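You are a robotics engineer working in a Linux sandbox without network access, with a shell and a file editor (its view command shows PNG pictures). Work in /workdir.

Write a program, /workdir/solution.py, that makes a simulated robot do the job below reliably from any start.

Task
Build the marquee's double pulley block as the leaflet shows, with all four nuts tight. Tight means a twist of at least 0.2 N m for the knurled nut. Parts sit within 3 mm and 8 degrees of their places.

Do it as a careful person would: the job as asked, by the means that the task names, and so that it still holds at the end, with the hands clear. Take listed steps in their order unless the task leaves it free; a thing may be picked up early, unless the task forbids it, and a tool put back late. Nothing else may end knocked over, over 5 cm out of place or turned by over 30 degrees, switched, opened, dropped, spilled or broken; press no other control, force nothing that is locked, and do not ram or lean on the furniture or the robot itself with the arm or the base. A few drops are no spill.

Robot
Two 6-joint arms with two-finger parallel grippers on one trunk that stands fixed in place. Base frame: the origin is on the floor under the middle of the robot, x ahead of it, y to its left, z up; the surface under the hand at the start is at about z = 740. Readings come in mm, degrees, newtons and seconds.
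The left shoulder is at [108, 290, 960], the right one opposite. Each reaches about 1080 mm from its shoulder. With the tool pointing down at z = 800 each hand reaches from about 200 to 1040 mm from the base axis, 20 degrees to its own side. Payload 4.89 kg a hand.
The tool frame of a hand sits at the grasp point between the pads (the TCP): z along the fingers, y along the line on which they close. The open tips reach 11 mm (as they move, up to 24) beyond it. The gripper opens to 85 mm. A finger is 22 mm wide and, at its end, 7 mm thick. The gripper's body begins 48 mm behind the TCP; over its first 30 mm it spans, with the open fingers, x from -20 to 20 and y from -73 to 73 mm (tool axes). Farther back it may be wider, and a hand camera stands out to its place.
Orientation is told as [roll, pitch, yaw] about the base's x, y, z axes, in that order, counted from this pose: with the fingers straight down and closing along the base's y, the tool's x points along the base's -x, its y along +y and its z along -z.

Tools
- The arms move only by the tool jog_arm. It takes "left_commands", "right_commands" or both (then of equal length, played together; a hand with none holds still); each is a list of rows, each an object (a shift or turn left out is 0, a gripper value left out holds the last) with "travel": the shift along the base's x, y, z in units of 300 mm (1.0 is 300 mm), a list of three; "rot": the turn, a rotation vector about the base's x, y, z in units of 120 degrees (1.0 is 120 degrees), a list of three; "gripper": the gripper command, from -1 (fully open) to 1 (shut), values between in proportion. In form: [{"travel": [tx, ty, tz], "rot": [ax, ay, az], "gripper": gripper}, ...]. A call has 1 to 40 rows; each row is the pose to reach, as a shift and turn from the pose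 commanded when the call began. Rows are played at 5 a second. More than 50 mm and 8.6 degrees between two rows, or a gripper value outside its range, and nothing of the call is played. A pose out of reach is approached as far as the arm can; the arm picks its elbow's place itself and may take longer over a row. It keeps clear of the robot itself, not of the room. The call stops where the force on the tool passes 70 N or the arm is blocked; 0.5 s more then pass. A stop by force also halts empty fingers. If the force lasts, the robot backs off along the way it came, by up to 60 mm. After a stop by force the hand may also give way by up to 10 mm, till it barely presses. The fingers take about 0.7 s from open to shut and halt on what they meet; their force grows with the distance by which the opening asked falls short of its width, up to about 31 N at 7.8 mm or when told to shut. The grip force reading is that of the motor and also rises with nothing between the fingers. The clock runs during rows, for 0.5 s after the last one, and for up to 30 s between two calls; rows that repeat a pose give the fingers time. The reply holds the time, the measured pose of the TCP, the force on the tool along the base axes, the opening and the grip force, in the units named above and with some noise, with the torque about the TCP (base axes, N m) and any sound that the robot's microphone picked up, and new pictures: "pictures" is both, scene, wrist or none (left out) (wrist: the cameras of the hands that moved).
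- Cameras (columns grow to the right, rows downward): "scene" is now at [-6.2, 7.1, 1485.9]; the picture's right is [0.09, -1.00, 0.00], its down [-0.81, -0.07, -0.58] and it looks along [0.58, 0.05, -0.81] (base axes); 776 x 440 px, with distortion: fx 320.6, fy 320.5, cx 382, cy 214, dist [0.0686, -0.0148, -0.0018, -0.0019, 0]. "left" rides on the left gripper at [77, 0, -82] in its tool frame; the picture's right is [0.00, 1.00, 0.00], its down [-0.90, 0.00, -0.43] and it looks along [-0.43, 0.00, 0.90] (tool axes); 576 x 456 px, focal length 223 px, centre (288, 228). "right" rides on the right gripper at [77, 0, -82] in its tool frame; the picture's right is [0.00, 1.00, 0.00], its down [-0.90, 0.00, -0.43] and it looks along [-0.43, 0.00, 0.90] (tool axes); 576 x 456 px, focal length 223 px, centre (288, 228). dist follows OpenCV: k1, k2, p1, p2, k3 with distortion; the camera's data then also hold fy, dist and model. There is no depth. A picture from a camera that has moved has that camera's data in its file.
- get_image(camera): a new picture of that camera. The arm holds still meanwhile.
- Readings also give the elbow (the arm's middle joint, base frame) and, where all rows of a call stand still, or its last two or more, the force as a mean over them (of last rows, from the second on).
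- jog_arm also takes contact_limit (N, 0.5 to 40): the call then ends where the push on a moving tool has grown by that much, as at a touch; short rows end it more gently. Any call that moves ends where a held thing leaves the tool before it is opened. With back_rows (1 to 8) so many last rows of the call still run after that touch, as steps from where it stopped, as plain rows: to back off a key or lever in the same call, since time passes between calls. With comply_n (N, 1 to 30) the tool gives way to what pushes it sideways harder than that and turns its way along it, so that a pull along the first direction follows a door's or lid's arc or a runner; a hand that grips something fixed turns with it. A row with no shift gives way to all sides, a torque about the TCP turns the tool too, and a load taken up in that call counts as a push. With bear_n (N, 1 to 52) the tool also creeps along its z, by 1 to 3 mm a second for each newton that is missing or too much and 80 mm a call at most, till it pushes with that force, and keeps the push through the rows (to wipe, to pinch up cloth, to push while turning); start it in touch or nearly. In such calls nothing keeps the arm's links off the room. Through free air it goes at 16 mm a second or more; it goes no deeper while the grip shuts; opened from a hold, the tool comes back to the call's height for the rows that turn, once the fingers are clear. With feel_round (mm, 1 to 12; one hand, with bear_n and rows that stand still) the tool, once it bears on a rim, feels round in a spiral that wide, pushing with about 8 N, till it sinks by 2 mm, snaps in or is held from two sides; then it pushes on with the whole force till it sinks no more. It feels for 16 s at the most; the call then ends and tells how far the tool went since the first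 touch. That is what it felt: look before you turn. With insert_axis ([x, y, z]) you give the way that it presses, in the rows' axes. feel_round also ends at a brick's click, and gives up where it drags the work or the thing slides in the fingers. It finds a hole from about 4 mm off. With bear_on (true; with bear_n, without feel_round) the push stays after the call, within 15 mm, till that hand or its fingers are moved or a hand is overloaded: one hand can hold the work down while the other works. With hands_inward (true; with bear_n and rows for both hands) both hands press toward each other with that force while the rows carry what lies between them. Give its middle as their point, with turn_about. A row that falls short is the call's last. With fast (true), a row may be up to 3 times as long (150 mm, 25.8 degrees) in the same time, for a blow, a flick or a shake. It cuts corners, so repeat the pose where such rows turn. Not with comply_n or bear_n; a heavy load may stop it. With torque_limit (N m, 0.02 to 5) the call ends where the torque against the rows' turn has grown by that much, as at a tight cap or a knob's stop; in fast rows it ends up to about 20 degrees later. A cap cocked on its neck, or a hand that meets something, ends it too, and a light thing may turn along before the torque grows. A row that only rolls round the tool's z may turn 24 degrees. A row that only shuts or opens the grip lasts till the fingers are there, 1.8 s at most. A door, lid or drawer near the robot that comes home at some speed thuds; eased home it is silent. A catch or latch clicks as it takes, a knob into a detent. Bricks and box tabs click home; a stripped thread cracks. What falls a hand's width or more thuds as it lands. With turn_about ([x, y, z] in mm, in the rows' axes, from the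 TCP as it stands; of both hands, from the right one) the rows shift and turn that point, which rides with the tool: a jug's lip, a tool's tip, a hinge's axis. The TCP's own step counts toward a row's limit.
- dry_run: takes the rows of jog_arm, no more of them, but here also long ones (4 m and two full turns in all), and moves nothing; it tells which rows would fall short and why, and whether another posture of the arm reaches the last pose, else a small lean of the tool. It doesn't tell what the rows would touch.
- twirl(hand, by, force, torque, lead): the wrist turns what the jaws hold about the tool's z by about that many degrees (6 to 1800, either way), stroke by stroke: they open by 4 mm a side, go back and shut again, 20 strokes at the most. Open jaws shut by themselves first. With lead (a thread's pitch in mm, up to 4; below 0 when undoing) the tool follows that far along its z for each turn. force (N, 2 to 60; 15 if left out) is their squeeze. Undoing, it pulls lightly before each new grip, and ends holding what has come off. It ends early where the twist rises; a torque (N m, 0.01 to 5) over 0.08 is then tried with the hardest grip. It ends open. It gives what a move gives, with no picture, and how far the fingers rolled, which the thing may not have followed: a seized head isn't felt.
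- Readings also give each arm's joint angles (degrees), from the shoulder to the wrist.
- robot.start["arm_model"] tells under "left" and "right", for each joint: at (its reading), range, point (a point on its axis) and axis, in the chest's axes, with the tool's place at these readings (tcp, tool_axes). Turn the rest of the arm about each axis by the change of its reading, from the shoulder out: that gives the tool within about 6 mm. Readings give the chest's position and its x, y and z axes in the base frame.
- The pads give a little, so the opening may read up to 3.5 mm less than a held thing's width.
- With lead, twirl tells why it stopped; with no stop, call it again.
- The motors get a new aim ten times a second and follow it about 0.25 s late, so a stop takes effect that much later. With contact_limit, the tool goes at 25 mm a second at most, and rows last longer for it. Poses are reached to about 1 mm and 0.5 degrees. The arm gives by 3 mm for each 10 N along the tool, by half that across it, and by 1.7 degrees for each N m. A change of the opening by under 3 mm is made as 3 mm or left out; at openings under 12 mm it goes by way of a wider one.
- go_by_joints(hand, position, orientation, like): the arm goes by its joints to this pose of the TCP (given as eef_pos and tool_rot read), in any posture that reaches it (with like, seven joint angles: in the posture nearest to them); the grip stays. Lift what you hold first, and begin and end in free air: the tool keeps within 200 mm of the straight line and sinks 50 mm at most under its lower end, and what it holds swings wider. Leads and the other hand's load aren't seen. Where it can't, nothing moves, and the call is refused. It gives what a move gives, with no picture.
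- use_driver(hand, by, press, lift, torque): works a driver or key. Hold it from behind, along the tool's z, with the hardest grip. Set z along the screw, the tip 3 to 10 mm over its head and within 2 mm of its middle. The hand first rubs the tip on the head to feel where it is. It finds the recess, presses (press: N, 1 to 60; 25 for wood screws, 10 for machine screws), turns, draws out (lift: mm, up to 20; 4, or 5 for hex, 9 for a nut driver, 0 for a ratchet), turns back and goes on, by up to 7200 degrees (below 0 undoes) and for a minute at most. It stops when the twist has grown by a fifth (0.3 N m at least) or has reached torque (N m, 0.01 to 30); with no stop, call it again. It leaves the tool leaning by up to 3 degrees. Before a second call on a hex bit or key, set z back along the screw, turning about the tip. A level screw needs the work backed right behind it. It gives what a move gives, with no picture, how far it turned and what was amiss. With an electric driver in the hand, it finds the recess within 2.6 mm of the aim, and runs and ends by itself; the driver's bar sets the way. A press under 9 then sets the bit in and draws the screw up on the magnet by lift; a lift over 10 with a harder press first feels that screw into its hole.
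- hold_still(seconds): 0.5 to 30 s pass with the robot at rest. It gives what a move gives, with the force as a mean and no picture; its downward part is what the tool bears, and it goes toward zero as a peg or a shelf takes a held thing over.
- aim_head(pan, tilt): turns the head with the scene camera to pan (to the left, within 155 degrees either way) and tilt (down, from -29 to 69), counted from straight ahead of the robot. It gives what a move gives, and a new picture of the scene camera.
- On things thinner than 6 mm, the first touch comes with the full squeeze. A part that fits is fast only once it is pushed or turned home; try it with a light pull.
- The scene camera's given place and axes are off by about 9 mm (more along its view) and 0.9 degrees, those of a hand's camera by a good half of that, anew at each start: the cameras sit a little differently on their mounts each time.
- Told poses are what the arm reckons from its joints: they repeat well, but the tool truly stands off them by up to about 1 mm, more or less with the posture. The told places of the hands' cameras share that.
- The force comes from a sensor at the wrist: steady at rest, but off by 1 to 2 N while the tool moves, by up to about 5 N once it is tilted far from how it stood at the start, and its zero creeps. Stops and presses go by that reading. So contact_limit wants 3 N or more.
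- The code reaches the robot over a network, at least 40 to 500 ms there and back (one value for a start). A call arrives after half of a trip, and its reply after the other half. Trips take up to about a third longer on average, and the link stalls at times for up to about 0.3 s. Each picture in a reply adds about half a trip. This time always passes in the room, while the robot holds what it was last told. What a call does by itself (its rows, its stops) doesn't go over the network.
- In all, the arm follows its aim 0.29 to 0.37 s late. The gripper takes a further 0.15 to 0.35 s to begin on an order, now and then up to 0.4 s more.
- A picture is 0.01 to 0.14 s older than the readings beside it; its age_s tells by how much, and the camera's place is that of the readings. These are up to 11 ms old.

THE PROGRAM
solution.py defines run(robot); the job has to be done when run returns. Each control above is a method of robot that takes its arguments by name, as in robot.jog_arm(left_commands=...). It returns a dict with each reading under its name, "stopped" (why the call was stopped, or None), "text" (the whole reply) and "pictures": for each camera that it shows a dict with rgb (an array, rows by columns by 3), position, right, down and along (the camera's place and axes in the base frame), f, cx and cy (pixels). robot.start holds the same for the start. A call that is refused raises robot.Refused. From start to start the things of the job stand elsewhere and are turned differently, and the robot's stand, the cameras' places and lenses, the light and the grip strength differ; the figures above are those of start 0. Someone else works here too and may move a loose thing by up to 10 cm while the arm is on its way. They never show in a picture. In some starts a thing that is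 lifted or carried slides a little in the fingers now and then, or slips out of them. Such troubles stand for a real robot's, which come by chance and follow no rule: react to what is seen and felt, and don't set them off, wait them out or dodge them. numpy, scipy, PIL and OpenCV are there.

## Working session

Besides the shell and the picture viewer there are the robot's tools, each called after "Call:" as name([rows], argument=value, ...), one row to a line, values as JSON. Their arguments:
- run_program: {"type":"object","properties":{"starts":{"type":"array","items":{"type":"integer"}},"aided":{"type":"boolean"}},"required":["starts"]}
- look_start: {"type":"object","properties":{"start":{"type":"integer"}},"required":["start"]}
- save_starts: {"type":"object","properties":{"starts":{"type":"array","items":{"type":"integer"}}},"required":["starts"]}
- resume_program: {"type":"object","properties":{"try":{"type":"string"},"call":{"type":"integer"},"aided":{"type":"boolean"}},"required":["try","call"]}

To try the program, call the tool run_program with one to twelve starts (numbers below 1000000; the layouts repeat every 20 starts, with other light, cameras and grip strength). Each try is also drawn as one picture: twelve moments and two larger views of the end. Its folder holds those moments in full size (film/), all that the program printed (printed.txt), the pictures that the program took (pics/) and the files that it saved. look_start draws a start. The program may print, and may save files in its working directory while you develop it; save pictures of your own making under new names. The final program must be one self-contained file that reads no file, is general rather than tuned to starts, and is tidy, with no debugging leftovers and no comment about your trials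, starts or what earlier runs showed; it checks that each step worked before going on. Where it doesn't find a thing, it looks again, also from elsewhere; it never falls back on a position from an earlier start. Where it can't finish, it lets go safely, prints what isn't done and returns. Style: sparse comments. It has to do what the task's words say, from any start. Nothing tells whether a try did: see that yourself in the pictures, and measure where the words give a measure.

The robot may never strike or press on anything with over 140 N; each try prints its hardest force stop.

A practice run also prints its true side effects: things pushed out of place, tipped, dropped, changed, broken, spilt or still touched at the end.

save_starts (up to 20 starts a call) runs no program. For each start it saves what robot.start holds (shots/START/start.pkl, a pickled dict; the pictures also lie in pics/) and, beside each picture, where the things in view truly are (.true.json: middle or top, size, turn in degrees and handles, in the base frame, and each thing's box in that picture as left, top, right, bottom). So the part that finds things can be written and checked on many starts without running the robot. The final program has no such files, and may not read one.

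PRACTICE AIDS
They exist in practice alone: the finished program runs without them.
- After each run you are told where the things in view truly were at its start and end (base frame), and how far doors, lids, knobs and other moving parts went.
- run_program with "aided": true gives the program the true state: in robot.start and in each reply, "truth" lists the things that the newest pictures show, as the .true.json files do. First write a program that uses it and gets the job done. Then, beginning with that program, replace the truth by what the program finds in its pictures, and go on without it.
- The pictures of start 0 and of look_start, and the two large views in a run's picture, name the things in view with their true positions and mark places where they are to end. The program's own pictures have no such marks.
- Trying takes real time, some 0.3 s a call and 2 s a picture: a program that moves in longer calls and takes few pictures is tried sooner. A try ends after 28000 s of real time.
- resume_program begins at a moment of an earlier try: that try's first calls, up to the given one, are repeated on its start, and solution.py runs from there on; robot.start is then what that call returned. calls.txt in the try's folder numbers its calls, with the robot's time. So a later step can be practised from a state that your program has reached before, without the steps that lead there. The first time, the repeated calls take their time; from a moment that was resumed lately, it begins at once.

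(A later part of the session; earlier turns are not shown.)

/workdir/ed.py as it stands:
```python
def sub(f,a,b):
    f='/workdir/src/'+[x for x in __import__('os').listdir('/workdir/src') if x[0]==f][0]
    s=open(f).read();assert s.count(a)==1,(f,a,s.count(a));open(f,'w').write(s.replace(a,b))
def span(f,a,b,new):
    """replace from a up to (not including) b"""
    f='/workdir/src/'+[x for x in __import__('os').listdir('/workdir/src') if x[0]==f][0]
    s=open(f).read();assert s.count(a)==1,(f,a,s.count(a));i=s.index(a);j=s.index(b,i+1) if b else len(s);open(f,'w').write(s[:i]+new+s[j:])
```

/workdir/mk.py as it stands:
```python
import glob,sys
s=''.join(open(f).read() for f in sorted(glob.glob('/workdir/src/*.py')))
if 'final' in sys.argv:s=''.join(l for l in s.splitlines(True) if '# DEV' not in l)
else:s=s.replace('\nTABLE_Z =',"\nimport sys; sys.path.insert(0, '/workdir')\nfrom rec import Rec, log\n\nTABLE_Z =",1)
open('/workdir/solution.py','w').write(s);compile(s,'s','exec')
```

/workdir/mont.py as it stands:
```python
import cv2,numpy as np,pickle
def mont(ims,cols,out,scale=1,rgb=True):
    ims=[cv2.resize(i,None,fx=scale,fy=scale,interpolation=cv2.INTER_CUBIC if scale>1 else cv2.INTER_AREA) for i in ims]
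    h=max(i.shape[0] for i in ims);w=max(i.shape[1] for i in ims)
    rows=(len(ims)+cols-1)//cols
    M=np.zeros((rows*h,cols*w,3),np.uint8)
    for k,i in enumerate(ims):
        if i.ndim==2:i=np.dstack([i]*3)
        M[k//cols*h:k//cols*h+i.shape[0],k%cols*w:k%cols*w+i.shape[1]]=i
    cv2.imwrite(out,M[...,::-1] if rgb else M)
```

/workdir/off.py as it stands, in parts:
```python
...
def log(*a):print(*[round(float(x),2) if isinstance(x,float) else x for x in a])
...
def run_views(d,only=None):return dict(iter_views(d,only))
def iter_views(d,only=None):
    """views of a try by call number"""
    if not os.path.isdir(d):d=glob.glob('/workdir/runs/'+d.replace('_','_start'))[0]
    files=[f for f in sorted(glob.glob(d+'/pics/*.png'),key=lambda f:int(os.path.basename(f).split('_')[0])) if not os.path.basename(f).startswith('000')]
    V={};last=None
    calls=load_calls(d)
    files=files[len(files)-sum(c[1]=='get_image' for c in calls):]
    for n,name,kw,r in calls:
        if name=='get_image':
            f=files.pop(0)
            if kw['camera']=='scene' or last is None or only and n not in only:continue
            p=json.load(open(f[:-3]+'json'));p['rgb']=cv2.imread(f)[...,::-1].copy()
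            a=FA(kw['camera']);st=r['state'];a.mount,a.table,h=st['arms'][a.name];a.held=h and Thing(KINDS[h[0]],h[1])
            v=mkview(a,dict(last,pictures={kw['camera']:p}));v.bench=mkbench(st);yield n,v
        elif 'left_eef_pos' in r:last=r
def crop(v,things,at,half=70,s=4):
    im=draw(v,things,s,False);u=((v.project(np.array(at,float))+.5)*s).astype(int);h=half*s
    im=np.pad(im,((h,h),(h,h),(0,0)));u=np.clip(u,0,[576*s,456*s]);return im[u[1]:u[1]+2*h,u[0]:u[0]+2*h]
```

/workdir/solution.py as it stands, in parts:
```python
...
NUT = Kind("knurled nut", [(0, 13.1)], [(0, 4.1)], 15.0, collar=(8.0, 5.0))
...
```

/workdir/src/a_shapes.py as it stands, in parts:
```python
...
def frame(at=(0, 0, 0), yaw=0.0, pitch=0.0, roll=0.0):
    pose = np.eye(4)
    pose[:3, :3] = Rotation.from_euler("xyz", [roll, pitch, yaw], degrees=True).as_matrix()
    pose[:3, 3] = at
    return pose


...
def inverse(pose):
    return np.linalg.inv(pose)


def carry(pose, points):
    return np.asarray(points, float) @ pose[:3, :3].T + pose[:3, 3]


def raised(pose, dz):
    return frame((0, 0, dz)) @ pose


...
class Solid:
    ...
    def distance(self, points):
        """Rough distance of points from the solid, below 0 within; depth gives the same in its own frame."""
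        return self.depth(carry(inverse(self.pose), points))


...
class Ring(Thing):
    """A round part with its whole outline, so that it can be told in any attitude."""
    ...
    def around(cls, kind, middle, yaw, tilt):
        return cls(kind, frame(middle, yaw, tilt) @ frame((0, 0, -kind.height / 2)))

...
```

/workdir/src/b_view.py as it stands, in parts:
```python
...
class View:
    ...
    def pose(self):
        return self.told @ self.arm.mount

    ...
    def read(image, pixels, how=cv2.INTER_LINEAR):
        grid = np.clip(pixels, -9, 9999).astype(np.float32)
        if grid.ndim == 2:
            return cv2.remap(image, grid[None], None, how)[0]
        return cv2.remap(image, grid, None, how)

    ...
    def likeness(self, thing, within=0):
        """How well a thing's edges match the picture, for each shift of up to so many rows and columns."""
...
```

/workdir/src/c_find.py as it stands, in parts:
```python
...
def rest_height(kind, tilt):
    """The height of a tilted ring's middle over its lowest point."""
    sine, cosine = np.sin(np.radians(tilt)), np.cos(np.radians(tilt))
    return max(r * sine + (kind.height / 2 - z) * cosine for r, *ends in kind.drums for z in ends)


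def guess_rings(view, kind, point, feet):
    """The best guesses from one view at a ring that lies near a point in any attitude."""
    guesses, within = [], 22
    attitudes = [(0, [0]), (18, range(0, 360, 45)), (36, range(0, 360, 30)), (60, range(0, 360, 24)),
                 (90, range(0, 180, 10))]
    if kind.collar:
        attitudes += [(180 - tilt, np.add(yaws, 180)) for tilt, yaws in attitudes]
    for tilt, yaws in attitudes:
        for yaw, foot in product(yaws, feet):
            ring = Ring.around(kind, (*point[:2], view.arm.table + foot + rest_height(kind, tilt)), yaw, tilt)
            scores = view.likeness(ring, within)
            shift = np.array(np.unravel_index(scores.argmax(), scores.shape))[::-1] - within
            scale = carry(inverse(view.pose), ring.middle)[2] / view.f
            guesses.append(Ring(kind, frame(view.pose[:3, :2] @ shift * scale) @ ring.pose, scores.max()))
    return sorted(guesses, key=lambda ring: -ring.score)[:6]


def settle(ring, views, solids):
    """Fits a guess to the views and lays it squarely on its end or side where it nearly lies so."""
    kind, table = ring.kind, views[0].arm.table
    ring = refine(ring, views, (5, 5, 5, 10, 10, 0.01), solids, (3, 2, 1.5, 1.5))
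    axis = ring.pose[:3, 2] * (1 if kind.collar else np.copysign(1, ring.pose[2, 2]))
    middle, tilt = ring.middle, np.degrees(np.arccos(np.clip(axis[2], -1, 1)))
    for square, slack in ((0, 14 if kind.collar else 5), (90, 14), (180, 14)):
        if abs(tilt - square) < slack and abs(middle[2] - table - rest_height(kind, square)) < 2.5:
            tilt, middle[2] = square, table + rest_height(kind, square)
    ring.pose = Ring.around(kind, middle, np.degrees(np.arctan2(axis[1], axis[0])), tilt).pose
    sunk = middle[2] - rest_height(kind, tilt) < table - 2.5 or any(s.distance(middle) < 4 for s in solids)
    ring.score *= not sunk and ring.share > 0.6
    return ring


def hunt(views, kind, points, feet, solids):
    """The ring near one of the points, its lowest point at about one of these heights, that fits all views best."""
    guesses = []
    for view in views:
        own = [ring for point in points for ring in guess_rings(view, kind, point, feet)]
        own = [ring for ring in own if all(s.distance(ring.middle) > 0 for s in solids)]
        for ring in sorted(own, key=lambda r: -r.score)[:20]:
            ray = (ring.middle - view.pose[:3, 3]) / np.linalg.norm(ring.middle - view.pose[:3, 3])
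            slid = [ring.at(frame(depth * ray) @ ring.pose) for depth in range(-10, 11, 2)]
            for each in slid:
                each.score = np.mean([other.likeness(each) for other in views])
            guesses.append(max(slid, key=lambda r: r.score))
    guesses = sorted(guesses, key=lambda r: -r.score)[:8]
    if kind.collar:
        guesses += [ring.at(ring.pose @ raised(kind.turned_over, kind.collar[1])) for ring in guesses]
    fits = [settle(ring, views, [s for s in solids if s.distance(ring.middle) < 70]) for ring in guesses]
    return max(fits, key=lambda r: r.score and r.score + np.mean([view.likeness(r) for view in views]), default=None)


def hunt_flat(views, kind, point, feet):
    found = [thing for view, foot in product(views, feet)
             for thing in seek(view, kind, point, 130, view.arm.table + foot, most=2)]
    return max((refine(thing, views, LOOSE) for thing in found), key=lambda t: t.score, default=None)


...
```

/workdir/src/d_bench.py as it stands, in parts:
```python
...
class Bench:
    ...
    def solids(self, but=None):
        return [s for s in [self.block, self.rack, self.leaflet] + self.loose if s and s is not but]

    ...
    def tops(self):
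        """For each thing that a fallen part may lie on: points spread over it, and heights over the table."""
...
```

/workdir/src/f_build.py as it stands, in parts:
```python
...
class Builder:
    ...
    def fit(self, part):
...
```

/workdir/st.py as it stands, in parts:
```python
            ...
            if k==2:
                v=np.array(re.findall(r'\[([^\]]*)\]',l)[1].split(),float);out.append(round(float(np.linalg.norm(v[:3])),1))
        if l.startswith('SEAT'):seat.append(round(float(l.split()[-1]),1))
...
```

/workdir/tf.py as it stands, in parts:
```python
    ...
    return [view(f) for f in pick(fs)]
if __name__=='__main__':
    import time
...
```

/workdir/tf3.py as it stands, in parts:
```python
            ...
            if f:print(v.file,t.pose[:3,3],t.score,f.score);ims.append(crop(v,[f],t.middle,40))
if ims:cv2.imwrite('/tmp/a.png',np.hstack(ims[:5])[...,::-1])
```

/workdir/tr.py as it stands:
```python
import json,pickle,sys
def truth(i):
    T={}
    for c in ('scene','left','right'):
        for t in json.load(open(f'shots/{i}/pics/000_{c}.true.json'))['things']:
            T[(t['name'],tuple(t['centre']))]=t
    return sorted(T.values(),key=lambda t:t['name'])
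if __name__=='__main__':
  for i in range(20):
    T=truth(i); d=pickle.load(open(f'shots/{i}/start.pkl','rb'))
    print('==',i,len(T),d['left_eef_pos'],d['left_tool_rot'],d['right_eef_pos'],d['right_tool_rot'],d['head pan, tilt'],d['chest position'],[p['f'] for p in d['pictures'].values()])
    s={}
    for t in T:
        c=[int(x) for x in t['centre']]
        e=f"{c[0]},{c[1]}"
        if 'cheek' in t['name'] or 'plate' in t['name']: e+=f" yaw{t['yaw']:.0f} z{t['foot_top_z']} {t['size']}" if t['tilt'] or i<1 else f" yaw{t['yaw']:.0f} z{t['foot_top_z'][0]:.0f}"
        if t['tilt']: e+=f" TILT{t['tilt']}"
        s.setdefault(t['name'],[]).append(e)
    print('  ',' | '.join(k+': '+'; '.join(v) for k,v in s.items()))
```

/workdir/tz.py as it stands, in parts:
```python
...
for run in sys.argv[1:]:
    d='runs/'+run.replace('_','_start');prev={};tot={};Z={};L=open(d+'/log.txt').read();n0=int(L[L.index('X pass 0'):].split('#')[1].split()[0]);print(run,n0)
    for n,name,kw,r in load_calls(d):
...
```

Call:
run_program(starts=[13,5,16,7], aided=true)

```text
start 13: the program ran to its end; ended at 272 s after 114 calls; force stops 0; side effects: none; picture: runs/031_start13/film.png
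truly, at the start (base frame, mm): bolted cheek middle [558.0, 282.0, 779.0], turned 104.0 degrees; axle sleeve middle [469.0, 452.0, 758.0], turned -83.0 degrees; axle sleeve middle [760.0, 325.0, 758.0], turned 141.0 degrees; large sheave middle [681.0, 318.0, 748.0], turned -75.0 degrees; small sheave middle [512.0, 109.0, 748.0], turned -141.0 degrees; spacer middle [394.0, 250.0, 748.0], turned 75.0 degrees; spacer middle [399.0, 132.0, 748.0], turned 27.0 degrees; large sheave middle [456.0, 245.0, 748.0], turned 100.0 degrees; small sheave middle [675.0, 212.0, 748.0], turned -70.0 degrees; spacer middle [575.0, 16.0, 748.0], turned 69.0 degrees; spacer middle [582.0, 124.0, 748.0], turned 161.0 degrees; eye plate middle [584.0, -217.0, 758.0], turned -75.0 degrees; drilled cheek middle [702.0, 48.0, 746.0], turned -90.0 degrees; knurled nut middle [369.0, -99.0, 747.0], turned 67.0 degrees; knurled nut middle [462.0, -33.0, 747.0], turned -6.0 degrees; knurled nut middle [367.0, -44.0, 747.0], turned 84.0 degrees
truly, at the end (base frame, mm): bolted cheek middle [558.0, 282.0, 779.0], turned 104.0 degrees; axle sleeve middle [469.0, 452.0, 758.0], turned -83.0 degrees; axle sleeve middle [760.0, 325.0, 758.0], turned 141.0 degrees; large sheave middle [681.0, 318.0, 748.0], turned -75.0 degrees; small sheave middle [512.0, 109.0, 748.0], turned -141.0 degrees; spacer middle [394.0, 250.0, 748.0], turned 75.0 degrees; spacer middle [399.0, 132.0, 748.0], turned 27.0 degrees; large sheave middle [456.0, 245.0, 748.0], turned 100.0 degrees; small sheave middle [675.0, 212.0, 748.0], turned -70.0 degrees; spacer middle [575.0, 16.0, 748.0], turned 69.0 degrees; spacer middle [582.0, 124.0, 748.0], turned 161.0 degrees; eye plate middle [584.0, -217.0, 758.0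], turned -75.0 degrees; drilled cheek middle [702.0, 48.0, 746.0], turned -90.0 degrees; knurled nut middle [369.0, -99.0, 747.0], turned 67.0 degrees; knurled nut middle [470.0, -39.0, 747.0], turned -4.0 degrees; knurled nut middle [367.0, -44.0, 747.0], turned 84.0 degrees
Trying again: the knurled nut left the fingers.

start 5: the program ran to its end; ended at 408 s after 175 calls; force stops 0; side effects: none; picture: runs/031_start5/film.png
truly, at the start (base frame, mm): bolted cheek middle [498.0, -49.0, 779.0], turned -95.0 degrees; axle sleeve middle [390.0, -57.0, 758.0], turned 33.0 degrees; axle sleeve middle [432.0, -51.0, 758.0], turned 91.0 degrees; large sheave middle [486.0, 300.0, 748.0], turned 29.0 degrees; small sheave middle [410.0, 74.0, 748.0], turned 19.0 degrees; spacer middle [353.0, 183.0, 748.0], turned -116.0 degrees; spacer middle [569.0, 37.0, 748.0], turned -55.0 degrees; large sheave middle [582.0, 128.0, 748.0], turned 78.0 degrees; small sheave middle [336.0, 127.0, 748.0], turned 84.0 degrees; spacer middle [629.0, -116.0, 748.0], turned -43.0 degrees; spacer middle [367.0, -196.0, 748.0], turned -158.0 degrees; eye plate middle [598.0, -348.0, 758.0], turned -91.0 degrees; drilled cheek middle [397.0, -288.0, 746.0], turned 81.0 degrees; knurled nut middle [372.0, -484.0, 747.0], turned 48.0 degrees; knurled nut middle [323.0, -318.0, 747.0], turned -42.0 degrees; knurled nut middle [378.0, -110.0, 747.0], turned -164.0 degrees
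truly, at the end (base frame, mm): bolted cheek middle [498.0, -49.0, 779.0], turned -95.0 degrees; axle sleeve middle [390.0, -57.0, 758.0], turned 33.0 degrees; axle sleeve middle [432.0, -51.0, 758.0], turned 91.0 degrees; large sheave middle [486.0, 300.0, 748.0], turned 29.0 degrees; small sheave middle [410.0, 74.0, 748.0], turned 19.0 degrees; spacer middle [353.0, 183.0, 748.0], turned -116.0 degrees; spacer middle [569.0, 37.0, 748.0], turned -55.0 degrees; large sheave middle [582.0, 128.0, 748.0], turned 78.0 degrees; small sheave middle [336.0, 127.0, 748.0], turned 84.0 degrees; spacer middle [629.0, -116.0, 748.0], turned -43.0 degrees; spacer middle [367.0, -196.0, 748.0], turned -158.0 degrees; eye plate middle [598.0, -348.0, 758.0], turned -91.0 degrees; drilled cheek middle [397.0, -288.0, 746.0], turned 81.0 degrees; knurled nut middle [366.0, -479.0, 753.0], turned -10.0 degrees; knurled nut middle [323.0, -318.0, 747.0], turned -42.0 degrees; knurled nut middle [384.0, -127.0, 747.0], turned -169.0 degrees

start 16: the program ran to its end; ended at 392 s after 165 calls; force stops 0; side effects: none; picture: runs/031_start16/film.png
truly, at the start (base frame, mm): bolted cheek middle [677.0, 90.0, 779.0], turned 72.0 degrees; axle sleeve middle [619.0, 321.0, 758.0], turned 126.0 degrees; axle sleeve middle [573.0, 135.0, 758.0], turned 0.0 degrees; large sheave middle [488.0, 217.0, 748.0], turned -30.0 degrees; small sheave middle [430.0, 348.0, 748.0], turned -5.0 degrees; spacer middle [432.0, -123.0, 748.0], turned -10.0 degrees; spacer middle [369.0, 87.0, 748.0], turned 122.0 degrees; large sheave middle [573.0, 428.0, 748.0], turned -155.0 degrees; small sheave middle [504.0, 125.0, 748.0], turned 118.0 degrees; spacer middle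 [384.0, 254.0, 748.0], turned -131.0 degrees; spacer middle [390.0, -18.0, 748.0], turned -77.0 degrees; eye plate middle [708.0, -192.0, 758.0], turned -94.0 degrees; drilled cheek middle [504.0, -271.0, 746.0], turned -85.0 degrees; knurled nut middle [378.0, -227.0, 747.0], turned -16.0 degrees; knurled nut middle [571.0, 4.0, 747.0], turned 6.0 degrees; knurled nut middle [374.0, 147.0, 747.0], turned 76.0 degrees
truly, at the end (base frame, mm): bolted cheek middle [677.0, 90.0, 779.0], turned 72.0 degrees; axle sleeve middle [619.0, 321.0, 758.0], turned 126.0 degrees; axle sleeve middle [573.0, 135.0, 758.0], turned 0.0 degrees; large sheave middle [488.0, 217.0, 748.0], turned -30.0 degrees; small sheave middle [430.0, 348.0, 748.0], turned -5.0 degrees; spacer middle [432.0, -123.0, 748.0], turned -10.0 degrees; spacer middle [369.0, 87.0, 748.0], turned 122.0 degrees; large sheave middle [573.0, 428.0, 748.0], turned -155.0 degrees; small sheave middle [504.0, 125.0, 748.0], turned 118.0 degrees; spacer middle [384.0, 254.0, 748.0], turned -131.0 degrees; spacer middle [390.0, -18.0, 748.0], turned -77.0 degrees; eye plate middle [708.0, -192.0, 758.0], turned -94.0 degrees; drilled cheek middle [504.0, -271.0, 746.0], turned -85.0 degrees; knurled nut middle [378.0, -227.0, 747.0], turned -16.0 degrees; knurled nut middle [561.0, 17.0, 753.0], turned 20.0 degrees; knurled nut middle [374.0, 147.0, 747.0], turned 76.0 degrees

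start 7: the program ran to its end; ended at 577 s after 226 calls; force stops 0; side effects: none; picture: runs/031_start7/film.png
truly, at the start (base frame, mm): bolted cheek middle [572.0, 91.0, 779.0], turned -27.0 degrees; axle sleeve middle [751.0, 92.0, 758.0], turned 63.0 degrees; axle sleeve middle [446.0, 191.0, 758.0], turned -154.0 degrees; large sheave middle [566.0, 315.0, 748.0], turned 38.0 degrees; small sheave middle [515.0, 405.0, 748.0], turned 19.0 degrees; spacer middle [399.0, 158.0, 748.0], turned 101.0 degrees; spacer middle [688.0, 232.0, 748.0], turned 112.0 degrees; large sheave middle [426.0, 283.0, 748.0], turned -38.0 degrees; small sheave middle [479.0, -109.0, 748.0], turned 76.0 degrees; spacer middle [639.0, 247.0, 748.0], turned -175.0 degrees; spacer middle [434.0, 112.0, 748.0], turned -34.0 degrees; eye plate middle [695.0, -182.0, 758.0], turned -78.0 degrees; drilled cheek middle [363.0, -326.0, 746.0], turned 130.0 degrees; knurled nut middle [362.0, -391.0, 747.0], turned 31.0 degrees; knurled nut middle [484.0, -206.0, 747.0], turned 46.0 degrees; knurled nut middle [353.0, 48.0, 747.0], turned -23.0 degrees
truly, at the end (base frame, mm): bolted cheek middle [572.0, 91.0, 779.0], turned -27.0 degrees; axle sleeve middle [751.0, 92.0, 758.0], turned 63.0 degrees; axle sleeve middle [446.0, 191.0, 758.0], turned -154.0 degrees; large sheave middle [566.0, 315.0, 748.0], turned 38.0 degrees; small sheave middle [515.0, 405.0, 748.0], turned 19.0 degrees; spacer middle [399.0, 158.0, 748.0], turned 101.0 degrees; spacer middle [688.0, 232.0, 748.0], turned 112.0 degrees; large sheave middle [426.0, 283.0, 748.0], turned -38.0 degrees; small sheave middle [479.0, -109.0, 748.0], turned 76.0 degrees; spacer middle [639.0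, 247.0, 748.0], turned -175.0 degrees; spacer middle [434.0, 112.0, 748.0], turned -34.0 degrees; eye plate middle [695.0, -182.0, 758.0], turned -78.0 degrees; drilled cheek middle [363.0, -326.0, 746.0], turned 130.0 degrees; knurled nut middle [371.0, -505.0, 753.0], turned -19.0 degrees; knurled nut middle [484.0, -206.0, 747.0], turned 46.0 degrees; knurled nut middle [368.0, 46.0, 753.0], turned 49.0 degrees
Trying again: the knurled nut is no longer where it was seen.
```

```bash
cd /workdir && for s in 13 5 16 7; do ./lg 031_$s 0 999 230| grep -v '^ #' | grep -v '^CAL\|^STOCK'; echo; done
```

```text
TRUTH side [([369.0, -99.0, 747.0], 0), ([463.0, -31.0, 753.0], 90), ([367.0, -44.0, 747.0], 0)]
TRUTH side [([369.0, -99.0, 747.0], 0), ([463.0, -31.0, 753.0], 90), ([367.0, -44.0, 747.0], 0)]
===== now recover
EXAMINE knurled nut [ 369.31 -210.08 880. ] [ 368.5 -209.49 747.63] [-0.11 -0.39 0.92] 0.61
EXAMINE knurled nut [465.02 -27.77 880. ] [463.15 -31.25 753.06] [-0.88 -0.48 0. ] 0.9
plans [(6.8, 'right', ([ 369.3 , -206.58, 740.76])), (11.2, 'right', ([469.72, -27.63, 753.06]))]
found knurled nut [ 469.72 -27.63 753.06 111.11 28.58 -111.11] 1.08 1.0
TROUBLE the knurled nut left the fingers
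EXAMINE knurled nut [ 361.57 -230.53 880. ] [ 367.76 -213.88 751.42] [-0.09 0.26 0.96] 0.0
EXAMINE knurled nut [470.26 -39.39 880. ] [470.06 -38.68 747.46] [0. 0. 1.] 0.87
plans [(6.8, 'right', ([ 369.3 , -206.58, 740.76]))]
found knurled nut [ 369.3 -206.58 740.76 21.76 16.55 -103.78] 0.97 1.0
LAID [ 368. -208. 747.5] [ 0. -0. 1.]
TRUTH laid [([369.0, -99.0, 747.0], 0), ([470.0, -39.0, 747.0], 0), ([367.0, -44.0, 747.0], 0)]
plans [(11.2, 'left', ([368.31, -99.21, 739.96])), (11.2, 'left', ([366.64, -44.62, 739.96])), (11.1, 'left', ([469.19, -39.35, 739.96])), (11.1, 'left', ([ 368., -208., 740.]))]
nuts [('Thing', ([368.31, -99.21, 747.46])), ('Thing', ([366.64, -44.62, 747.46])), ('Thing', ([469.19, -39.35, 747.46])), ('Thing', ([ 368. , -208. , 747.5]))]

TRUTH side [([372.0, -484.0, 747.0], 0), ([323.0, -318.0, 747.0], 0), ([385.0, -128.0, 753.0], 90)]
TRUTH side [([366.0, -479.0, 753.0], 90), ([323.0, -318.0, 747.0], 0), ([385.0, -128.0, 753.0], 90)]
===== now recover
EXAMINE knurled nut [ 368.2 -479. 880. ] [ 367.72 -475.8 751.86] [-0.35 -0.18 0.92] 0.57
EXAMINE knurled nut [ 387.93 -126.16 880. ] [ 386.22 -129.11 753.1 ] [ 0.17 -0.99 0. ] 0.9
EXAMINE knurled nut [ 397.65 -293.57 880. ] [ 410.46 -203.74 746.81] [-0.03 -0.55 0.83] 0.0
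EXAMINE knurled nut [ 553.09 -359.97 880. ] [ 598.12 -459.75 753.72] [-0.1 0.8 0.59] 0.0
EXAMINE knurled nut [ 598.81 -354.42 880. ] [ 600.56 -244.86 758.44] [ 0.04 -0.64 0.77] 0.0
EXAMINE knurled nut [496.59 -52.5 880. ] [491.44 25.23 791.97] [-0.24 -0.22 0.95] 0.26
EXAMINE knurled nut [879.53 311.04 880. ] [863.4 287.83 769.91] [-0.24 0.85 -0.47] 0.04
EXAMINE knurled nut [582.15 127.41 880. ] [582.51 125.93 749.45] [ 0.07 -0.28 -0.96] 0.0
EXAMINE knurled nut [486.56 298.57 880. ] [487.65 299. 747.52] [ 0. -0. -1.] 0.0
plans [(8.5, 'right', ([ 384.97, -121.71, 753.1 ]))]
found knurled nut [ 384.97 -121.71 753.1 62.13 73.57 -62.13] 1.04 1.0
LAID [ 384. -128. 747.5] [ 0. -0. 1.]
TRUTH laid [([366.0, -479.0, 753.0], 90), ([323.0, -318.0, 747.0], 0), ([384.0, -127.0, 747.0], 0)]
plans [(9.2, 'right', ([ 322.73, -319.72, 740. ])), (10.9, 'left', ([ 492.44, -189.77, 740. ])), (11.2, 'left', ([ 384., -128., 740.]))]
nuts [('Thing', ([ 322.73, -319.72, 747.5 ])), ('Thing', ([ 492.44, -189.77, 747.5 ])), ('Thing', ([ 384. , -128. , 747.5]))]

TRUTH side [([378.0, -227.0, 747.0], 0), ([561.0, 17.0, 753.0], 90), ([374.0, 147.0, 747.0], 0)]
TRUTH side [([378.0, -227.0, 747.0], 0), ([561.0, 17.0, 753.0], 90), ([374.0, 147.0, 747.0], 0)]
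===== now recover
EXAMINE knurled nut [ 425.5 -287.5 880. ] [ 420.42 -289.07 747.31] [0. 0. 1.] 0.48
EXAMINE knurled nut [560.67 20.32 880. ] [559.55 20.83 750.77] [-0.11 -0.06 0.99] 0.56
EXAMINE knurled nut [ 503.87 -270.6 880. ] [ 511.25 -358.36 746.93] [-0.17 0.61 0.78] 0.0
EXAMINE knurled nut [ 663.2 -201.74 880. ] [ 702.22 -300.19 754.74] [-0.09 0.75 0.66] 0.0
EXAMINE knurled nut [ 708.71 -187.64 880. ] [715.77 -91.51 763.97] [ 0.19 0.6 -0.78] 0.32
EXAMINE knurled nut [ 748.73 -109.31 880. ] [ 737.2 -120.32 775.84] [-0.98 0.21 0.01] 0.23
EXAMINE knurled nut [ 931.77 -188.08 880. ] [ 924.84 -221.34 754.59] [ 0.9 -0.03 0.43] 0.11
EXAMINE knurled nut [672.85 81.06 880. ] [643.3 18.09 766.96] [-0.13 0.43 0.89] 0.36
EXAMINE knurled nut [487.77 216.93 880. ] [489.13 216.53 747.4 ] [ 0. -0. -1.] 0.0
EXAMINE knurled nut [571.96 427.52 880. ] [572.65 427.57 747.4 ] [ 0. 0. -1.] 0.0
plans [(11.2, 'left', ([373.08, 146.36, 739.81])), (11.2, 'right', ([ 377.38, -228.77, 739.81])), (11.2, 'right', ([558.77, 24.33, 739.9 ]))]
nuts [('Thing', ([373.08, 146.36, 747.31])), ('Thing', ([ 377.38, -228.77, 747.31])), ('Thing', ([558.77, 24.33, 747.4 ]))]

TRUTH side [([362.0, -391.0, 747.0], 0), ([484.0, -206.0, 747.0], 0), ([368.0, 46.0, 753.0], 90)]
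hook trouble the knurled nut left the fingers
===== now recover
EXAMINE knurled nut [368.85 44.95 880. ] [365.17 47.93 747.38] [0. 0. 1.] 0.58
EXAMINE knurled nut [568.66 94.65 880. ] [635.9 55.04 761.96] [-0.83 0.11 0.55] 0.3
EXAMINE knurled nut [ 359.19 -517.36 880. ] [ 358.87 -520.69 747.38] [ 0. -0. -1.] 0.82
EXAMINE knurled nut [425.87 282.89 880. ] [425.88 282.75 747.51] [ 0. -0. -1.] 0.0
EXAMINE knurled nut [ 656.47 -203.16 880. ] [ 717.06 -288.09 755.15] [-0.5 0.4 0.77] 0.0
EXAMINE knurled nut [565.7 314.8 880. ] [567.01 314.18 747.51] [ 0. -0. -1.] 0.0
EXAMINE knurled nut [ 365.81 -332.09 880. ] [ 413.35 -387.12 757.6 ] [ 0.34 -0.54 -0.77] 0.17
EXAMINE knurled nut [ 694.98 -185.28 880. ] [674.72 -83.28 762.98] [-0.1 0.52 -0.85] 0.32
plans [(11.1, 'right', ([ 358.87, -520.69, 754.88]))]
found knurled nut [ 358.87 -520.69 754.88 82.62 159.92 -0. ] 0.97 1.0
LAID [ 368. -512. 753.1] [-0.25 -0.97 0. ]
TRUTH laid [([364.0, -510.0, 753.0], 90), ([484.0, -206.0, 747.0], 0), ([368.0, 46.0, 753.0], 90)]
plans [(9.2, 'right', ([ 369.89, -504.74, 753.1 ]))]
found knurled nut [ 369.89 -504.74 753.1 79.91 61.74 -79.91] 0.45 1.0
TROUBLE the knurled nut is no longer where it was seen
EXAMINE knurled nut [ 363.06 -512.31 880. ] [ 361.58 -516.23 748.66] [-0.01 0.28 0.96] 0.6
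EXAMINE knurled nut [ 367.77 -333.42 880. ] [ 306.13 -260.94 744.4 ] [ 0.06 -0.23 0.97] 0.0
EXAMINE knurled nut [367.31 49.33 880. ] [366.35 47.12 747.38] [0. 0. 1.] 0.6
plans [(10.0, 'right', ([ 361.67, -518.33, 741.46]))]
found knurled nut [ 361.67 -518.33 741.46 -13.12 12.59 91.7 ] 0.87 1.0
LAID [ 368. -512. 747.5] [0. 0. 1.]
TRUTH laid [([371.0, -505.0, 753.0], 90), ([484.0, -206.0, 747.0], 0), ([368.0, 46.0, 753.0], 90)]
plans [(11.2, 'right', ([ 542.22, -357.64, 739.88])), (11.2, 'right', ([ 484.84, -207.72, 739.88])), (11.1, 'right', ([366.35, 47.12, 739.88])), (10.8, 'right', ([ 368., -512., 740.]))]
nuts [('Thing', ([ 542.22, -357.64, 747.38])), ('Thing', ([ 484.84, -207.72, 747.38])), ('Thing', ([366.35, 47.12, 747.38])), ('Thing', ([ 368. , -512. , 747.5]))]
```

```bash
cd /workdir && cat > tl.py <<'E'
from off import *
import re
def cases(run):
    L=open(glob.glob('/workdir/runs/'+run.replace('_','_start'))[0]+'/log.txt').read().split('\n');pics=[];out=[]
    for l in L:
        if ' pic ' in l and l.startswith('  #'):pics.append(int(l.split()[0][1:]))
        if l.startswith('EXAMINE'):
            out.append((pics[-3:],np.array(re.findall(r'\[([^\]]*)\]',l)[0].split(),float),l.split('[')[0][8:].strip()))
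    return out
SEL={'031_13':[(0,90),(1,90),(3,0)],'031_5':[(0,90),(1,90)],'031_16':[(0,90),(1,90)],'031_7':[(0,90),(2,180),(8,90),(10,90)],'030_7':[(0,180)],'030_2':[(0,180)]}
if __name__=='__main__':
    C=[]
    for run,sel in SEL.items():
        cs=cases(run);V=run_views(run,{n for i,_ in sel for n in cs[i][0]})
        for i,t in sel:C.append((run,i,t,[V[n] for n in cs[i][0]],cs[i][1]))
    rows=[]
    for run,i,t,vs,at in C:
        if t!=90:continue
        r=hunt(vs,NUT,[at],(0,14),vs[0].bench.solids());log(run,i,r.middle,r.pose[:3,2],float(r.score))
        rows.append(np.hstack([crop(v,[],r.middle,22,4) for v in vs]+[crop(vs[1],[r],r.middle,22,4)]))
    rows+=[rows[0]*0]*(len(rows)%2)
    cv2.imwrite('/tmp/a.png',np.vstack([np.hstack(rows[i:i+2]) for i in range(0,len(rows),2)])[...,::-1])
E
python tl.py
```

```text
031_13 0 [ 367.95 -213.28  752.08] [-0.13  0.32  0.94] 0.58
031_13 1 [463.08 -31.22 753.06] [-0.88 -0.48  0.  ] 0.89
031_5 0 [ 367.69 -475.45  752.33] [-0.36 -0.19  0.91] 0.52
031_5 1 [ 386.21 -129.11  753.1 ] [ 0.17 -0.99  0.  ] 0.9
031_16 0 [ 422.99 -289.25  748.12] [0.01 0.51 0.86] 0.53
031_16 1 [559.54  20.85 750.8 ] [-0.1  -0.07  0.99] 0.54
031_7 0 [364.74  47.99 750.41] [ 0.16 -0.2   0.97] 0.58
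031_7 8 [ 361.55 -516.18  748.75] [0.02 0.28 0.96] 0.62
031_7 10 [366.56  46.91 747.38] [0. 0. 1.] 0.57
```

View /tmp/a.png

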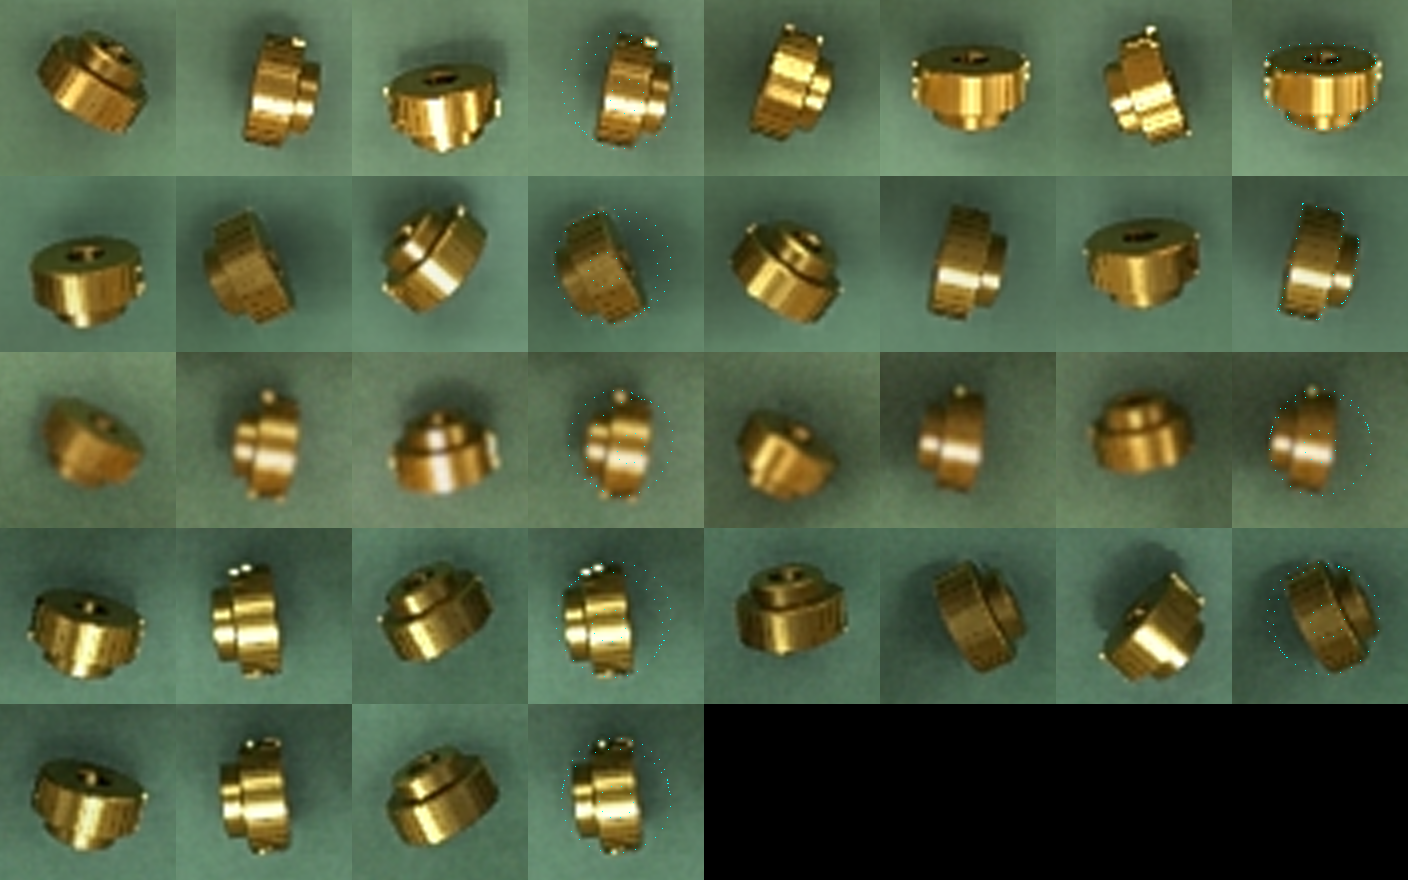

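```bash
cd /workdir && cat > tl2.py <<'E'
from tl import *
C=[]
for run,sel in SEL.items():
    cs=cases(run);V=run_views(run,{n for i,_ in sel for n in cs[i][0]})
    for i,t in sel:C.append((run,i,t,[V[n] for n in cs[i][0]],cs[i][1]))
for run,i,t,vs,at in C:
    if t!=90:continue
    best=[]
    for yaw in range(0,360,10):
        for dx,dy in product(range(-6,7,2),repeat=2):
            r=Ring.around(NUT,(at[0]+dx,at[1]+dy,753.1),yaw,90);r.score=np.mean([v.likeness(r) for v in vs]);best.append(r)
    r=max(best,key=lambda r:r.score);f=settle(r,vs,[])
    log(run,i,float(r.score),f.middle,f.pose[:3,2],float(f.score),np.array([v.likeness(f)[0,0] for v in vs]),'top guesses',[(round(float(g.score),2),round(float(g.pose[2,2]),1)) for v in vs for g in guess_rings(v,NUT,at,(0,14))[::5]])
E
python tl2.py
```

```text
031_13 0 0.45 [ 367.78 -208.51  753.06] [-0. -1.  0.] 0.9 [0.48 0.32 0.58] top guesses [(0.67, 1.0), (0.6, 1.0), (0.56, -1.0), (0.5, 0.8), (0.65, 1.0), (0.59, -1.0)]
031_13 1 0.52 [463.15 -31.26 753.06] [-0.88 -0.48  0.  ] 0.89 [0.43 0.59 0.44] top guesses [(0.56, -1.0), (0.49, 0.0), (0.6, 1.0), (0.56, 1.0), (0.54, 1.0), (0.52, 1.0)]
031_5 0 0.39 [ 366.46 -480.19  753.1 ] [0.17 0.99 0.  ] 0.87 [0.5  0.48 0.32] top guesses [(0.58, 0.8), (0.55, 1.0), (0.65, 1.0), (0.6, 0.8), (0.62, 1.0), (0.57, 0.8)]
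031_5 1 0.43 [ 386.27 -129.01  753.1 ] [ 0.16 -0.99  0.  ] 0.91 [0.39 0.48 0.63] top guesses [(0.64, 0.8), (0.59, 0.8), (0.53, 0.0), (0.45, 0.8), (0.64, 0.0), (0.6, 1.0)]
031_16 0 0.36 [ 422.92 -289.24  752.91] [0.16 0.99 0.  ] 0.81 [0.5  0.15 0.4 ] top guesses [(0.63, 1.0), (0.59, 1.0), (0.52, 1.0), (0.47, -1.0), (0.6, 0.8), (0.57, 1.0)]
031_16 1 0.36 [561.3   16.41 752.91] [-0.34  0.94  0.  ] 0.81 [0.46 0.18 0.46] top guesses [(0.64, 1.0), (0.63, 1.0), (0.53, 1.0), (0.49, 0.8), (0.66, 1.0), (0.62, 1.0)]
031_7 0 0.36 [368.13  45.17 752.98] [-0.77  0.64  0.  ] 0.87 [0.52 0.24 0.44] top guesses [(0.65, 1.0), (0.59, 1.0), (0.45, -1.0), (0.42, -1.0), (0.67, 1.0), (0.55, 0.8)]
031_7 8 0.39 [ 362.54 -511.81  752.98] [-0.26 -0.96  0.  ] 0.89 [0.43 0.41 0.48] top guesses [(0.6, 1.0), (0.57, 1.0), (0.58, 1.0), (0.53, 1.0), (0.57, 1.0), (0.53, 0.5)]
031_7 10 0.38 [368.13  45.25 752.98] [-0.76  0.65  0.  ] 0.93 [0.5  0.27 0.52] top guesses [(0.64, 1.0), (0.59, 1.0), (0.47, 1.0), (0.43, -1.0), (0.63, 1.0), (0.58, 0.8)]
```

```bash
cd /workdir && cp -r src /tmp/src_before && python - <<'E'
from ed import *
span('c','def guess_rings','def settle','''def match_ring(view, kind, point, feet, attitudes):
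    """The best matches in one view of a ring near a point, in these attitudes (tilt, yaw)."""
    guesses, within = [], 22
    for (tilt, yaw), foot in product(attitudes, feet):
        ring = Ring.around(kind, (*point[:2], view.arm.table + foot + rest_height(kind, tilt)), yaw, tilt)
        scores = view.likeness(ring, within)
        shift = np.array(np.unravel_index(scores.argmax(), scores.shape))[::-1] - within
        scale = carry(inverse(view.pose), ring.middle)[2] / view.f
        guesses.append(Ring(kind, frame(view.pose[:3, :2] @ shift * scale) @ ring.pose, scores.max()))
    return sorted(guesses, key=lambda r: -r.score)[:6]


def guess_rings(views, kind, points, feet, solids, attitudes):
    """The matches of single views that agree best with all of them."""
    guesses = []
    if kind.collar:
        attitudes = attitudes + [(180 - tilt, yaw + 180) for tilt, yaw in attitudes]
    for view in views:
        own = [ring for point in points for ring in match_ring(view, kind, point, feet, attitudes)]
        own = [ring for ring in own if all(s.distance(ring.middle) > 0 for s in solids)]
        for ring in sorted(own, key=lambda r: -r.score)[:20]:
            ray = (ring.middle - view.pose[:3, 3]) / np.linalg.norm(ring.middle - view.pose[:3, 3])
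            slid = [ring.at(frame(depth * ray) @ ring.pose) for depth in range(-10, 11, 2)]
            for each in slid:
                each.score = np.mean([other.likeness(each) for other in views])
            guesses.append(max(slid, key=lambda r: r.score))
    return sorted(guesses, key=lambda r: -r.score)[:8]


''')
span('c','def hunt(','def hunt_flat','''def hunt(views, kind, points, feet, solids):
    """The ring near one of the points, its lowest point at about one of these heights, that fits all views best."""
    leaning = [(tilt, yaw) for tilt, step in ((0, 360), (18, 45), (36, 30), (60, 24)) for yaw in range(0, 360, step)]
    lying = [(90, yaw) for yaw in range(0, 180, 10)]
    guesses = [ring for attitudes in (leaning, lying)
               for ring in guess_rings(views, kind, points, feet, solids, attitudes)]
    if kind.collar:
        guesses += [ring.at(ring.pose @ raised(kind.turned_over, kind.collar[1])) for ring in guesses]
    fits = [settle(ring, views, [s for s in solids if s.distance(ring.middle) < 70]) for ring in guesses]
    return max((fit for fit in fits if fit.score), default=None,
               key=lambda fit: fit.score + 0.4 * np.mean([view.likeness(fit) for view in views]))


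''')
E
python tl.py
cat > tl3.py <<'E'
from tl import *
import time
runs=[os.path.basename(os.path.dirname(f)).replace('start','') for f in sorted(glob.glob('runs/0[123]*/log.txt')) if 'EXAMINE' in open(f).read()]
for run in runs[int(sys.argv[1])::2]:
    if run<'016':continue
    L=[l for l in open(glob.glob('/workdir/runs/'+run.replace('_','_start'))[0]+'/log.txt') if l.startswith('EXAMINE')]
    cs=cases(run)[:14]
    try:V=run_views(run,{n for c in cs for n in c[0]})
    except Exception as e:print(run,'ERR',e);continue
    for (ns,at,name),l in zip(cs,L):
        k=KINDS[name]
        if not k.round or not all(n in V for n in ns):continue
        vs=[V[n] for n in ns];pts,feet=[at],(0,14)
        for p,f in vs[0].bench.tops():
            if np.linalg.norm(p.mean(0)[:2]-at[:2])<.1:pts,feet=p,f
        t0=time.time();r=hunt(vs,k,pts,feet,vs[0].bench.solids())
        old=float(l.split()[-1]) if l.count('[')>1 else 0
        if old>.5 or r and r.score>.5:log(run,name[:6],len(pts),'old',' '.join(l.split(']',1)[1].split()),'| new',*((r.middle,r.pose[:3,2],float(r.score)) if r else ()),round(time.time()-t0))
E
python tl3.py 0 > /tmp/o0 & python tl3.py 1 > /tmp/o1; wait; sort -s -k1,1 /tmp/o0 /tmp/o1 | sed 's/  */ /g'
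```

```text
031_13 0 [ 367.89 -208.55  753.06] [-0.01 -1.    0.  ] 0.94
031_13 1 [462.95 -30.89 753.06] [-0.87 -0.5   0.  ] 0.9
031_5 0 [ 366.34 -479.94  753.1 ] [0.18 0.98 0.  ] 0.9
031_5 1 [ 386.21 -129.11  753.1 ] [ 0.17 -0.99  0.  ] 0.9
031_16 0 [ 422.77 -289.13  752.91] [0.13 0.99 0.  ] 0.81
031_16 1 [561.27  16.52 752.91] [-0.35  0.94  0.  ] 0.82
031_7 0 [368.17  45.21 752.98] [-0.77  0.64  0.  ] 0.88
031_7 8 [ 362.5  -511.77  752.98] [-0.26 -0.97  0.  ] 0.88
031_7 10 [368.15  45.25 752.98] [-0.77  0.64  0.  ] 0.94
018_22 large 1 old [316.19 41.54 747.62] 0.0 0.97 | new [316.2 41.54 747.62] [0. 0. 1.] 0.97 2
018_24 spacer 1 old [408.99 72.92 748.32] 0.0 0.99 | new [408.99 72.91 748.32] [0. 0. 1.] 0.99 2
018_25 knurle 1 old [ 400.92 -260.74 747.2 ] 0.0 0.81 | new [ 401.84 -261.25 747.2 ] [0. 0. 1.] 0.86 5
018_37 axle s 1 old [620.91 430.83 758.02] 0.0 0.89 | new [620.91 430.83 758.02] [0. 0. 1.] 0.89 2
018_37 small 1 old [416.29 147.09 747.67] 0.0 0.96 | new [416.3 147.09 747.67] [0. 0. 1.] 0.96 3
024_43 spacer 1 old [530.18 40.86 748.13] 0.0 0.97 | new [530.18 40.86 748.13] [0. 0. 1.] 0.97 3
024_53 axle s 1 old [468.31 452.61 757.82] 0.0 0.9 | new [468.3 452.6 757.82] [0. 0. 1.] 0.9 2
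024_53 spacer 1 old [379.7 16.54 749.67] 90.0 0.87 | new [379.71 16.48 749.67] [ 0.86 -0.52 0. ] 0.86 2
024_53 spacer 1 old [455.3 74.64 748.07] 0.0 0.98 | new [455.3 74.63 748.07] [0. 0. 1.] 0.98 3
024_53 spacer 1 old [445.03 80.63 748.07] 0.0 0.97 | new [445.03 80.63 748.07] [0. 0. 1.] 0.97 3
028_114 large 1 old [523.41 216.61 747.5 ] 0.0 0.98 | new [523.41 216.61 747.5 ] [0. 0. 1.] 0.98 2
028_114 spacer 1 old [685.03 -10.65 748.1 ] 0.0 0.98 | new [685.03 -10.65 748.1 ] [0. 0. 1.] 0.99 3
028_119 axle s 1 old [316. 117.1 748.03] 90.0 0.72 | new [316.02 117.05 748.03] [-0.29 -0.96 0. ] 0.71 2
030_2 knurle 1 old [432.99 -48.01 747.64] [ 0. 0. -1.] 0.75 | new [433. -48. 747.64] [ 0. 0. -1.] 0.76 5
030_7 knurle 1 old [371.08 46.94 747.38] [ 0. 0. -1.] 0.86 | new [371.09 46.95 747.38] [ 0. 0. -1.] 0.85 6
031_13 knurle 1 old [ 368.5 -209.49 747.63] [-0.11 -0.39 0.92] 0.61 | new [ 367.89 -208.55 753.06] [-0.01 -1. 0. ] 0.94 4
031_13 knurle 1 old [463.15 -31.25 753.06] [-0.88 -0.48 0. ] 0.9 | new [462.95 -30.89 753.06] [-0.87 -0.5 0. ] 0.9 5
031_13 knurle 1 old [470.06 -38.68 747.46] [0. 0. 1.] 0.87 | new [470.05 -38.7 747.46] [0. 0. 1.] 0.87 6
031_16 knurle 1 old [ 420.42 -289.07 747.31] [0. 0. 1.] 0.48 | new [ 422.77 -289.13 752.91] [0.13 0.99 0. ] 0.81 5
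031_16 knurle 1 old [559.55 20.83 750.77] [-0.11 -0.06 0.99] 0.56 | new [561.27 16.52 752.91] [-0.35 0.94 0. ] 0.82 5
031_16 knurle 1 old [ 737.2 -120.32 775.84] [-0.98 0.21 0.01] 0.23 | new [ 742.22 -130.14 750.8 ] [0.95 0.06 0.31] 0.55 4
031_5 knurle 1 old [ 367.72 -475.8 751.86] [-0.35 -0.18 0.92] 0.57 | new [ 366.34 -479.94 753.1 ] [0.18 0.98 0. ] 0.9 6
031_5 knurle 1 old [ 386.22 -129.11 753.1 ] [ 0.17 -0.99 0. ] 0.9 | new [ 386.21 -129.11 753.1 ] [ 0.17 -0.99 0. ] 0.9 5
031_7 knurle 1 old [365.17 47.93 747.38] [0. 0. 1.] 0.58 | new [368.17 45.21 752.98] [-0.77 0.64 0. ] 0.88 2
031_7 knurle 1 old [ 358.87 -520.69 747.38] [ 0. -0. -1.] 0.82 | new [ 358.89 -520.68 747.38] [ 0. -0. -1.] 0.82 1
031_7 knurle 1 old [ 361.58 -516.23 748.66] [-0.01 0.28 0.96] 0.6 | new [ 362.5 -511.77 752.98] [-0.26 -0.97 0. ] 0.88 2
031_7 knurle 1 old [366.35 47.12 747.38] [0. 0. 1.] 0.6 | new [368.15 45.25 752.98] [-0.77 0.64 0. ] 0.94 1
```

```bash
cd /workdir && sed -i "s/if run<'016':continue/if run>='016':continue/" tl3.py && (python tl3.py 0 > /tmp/o0 2>&1 & python tl3.py 1 > /tmp/o1 2>&1; wait; sort -s -k1,1 /tmp/o0 /tmp/o1 | sed 's/  */ /g' | cut -c1-200| head -40); python mk.py
```

```text
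014_24 axle s 1 old [476.22 329.31 747.84] 90.0 0.82 | new [476.22 329.31 747.84] [ 0.19 -0.98 0. ] 0.81 3
014_24 axle s 1 old [791.37 169. 758.04] 0.0 0.91 | new [791.37 169. 758.04] [0. 0. 1.] 0.91 1
015_37 axle s 1 old [823.3 219.04 747.86] 90.0 0.82 | new [823.3 219.05 747.86] [-0.81 0.59 0. ] 0.82 3
```

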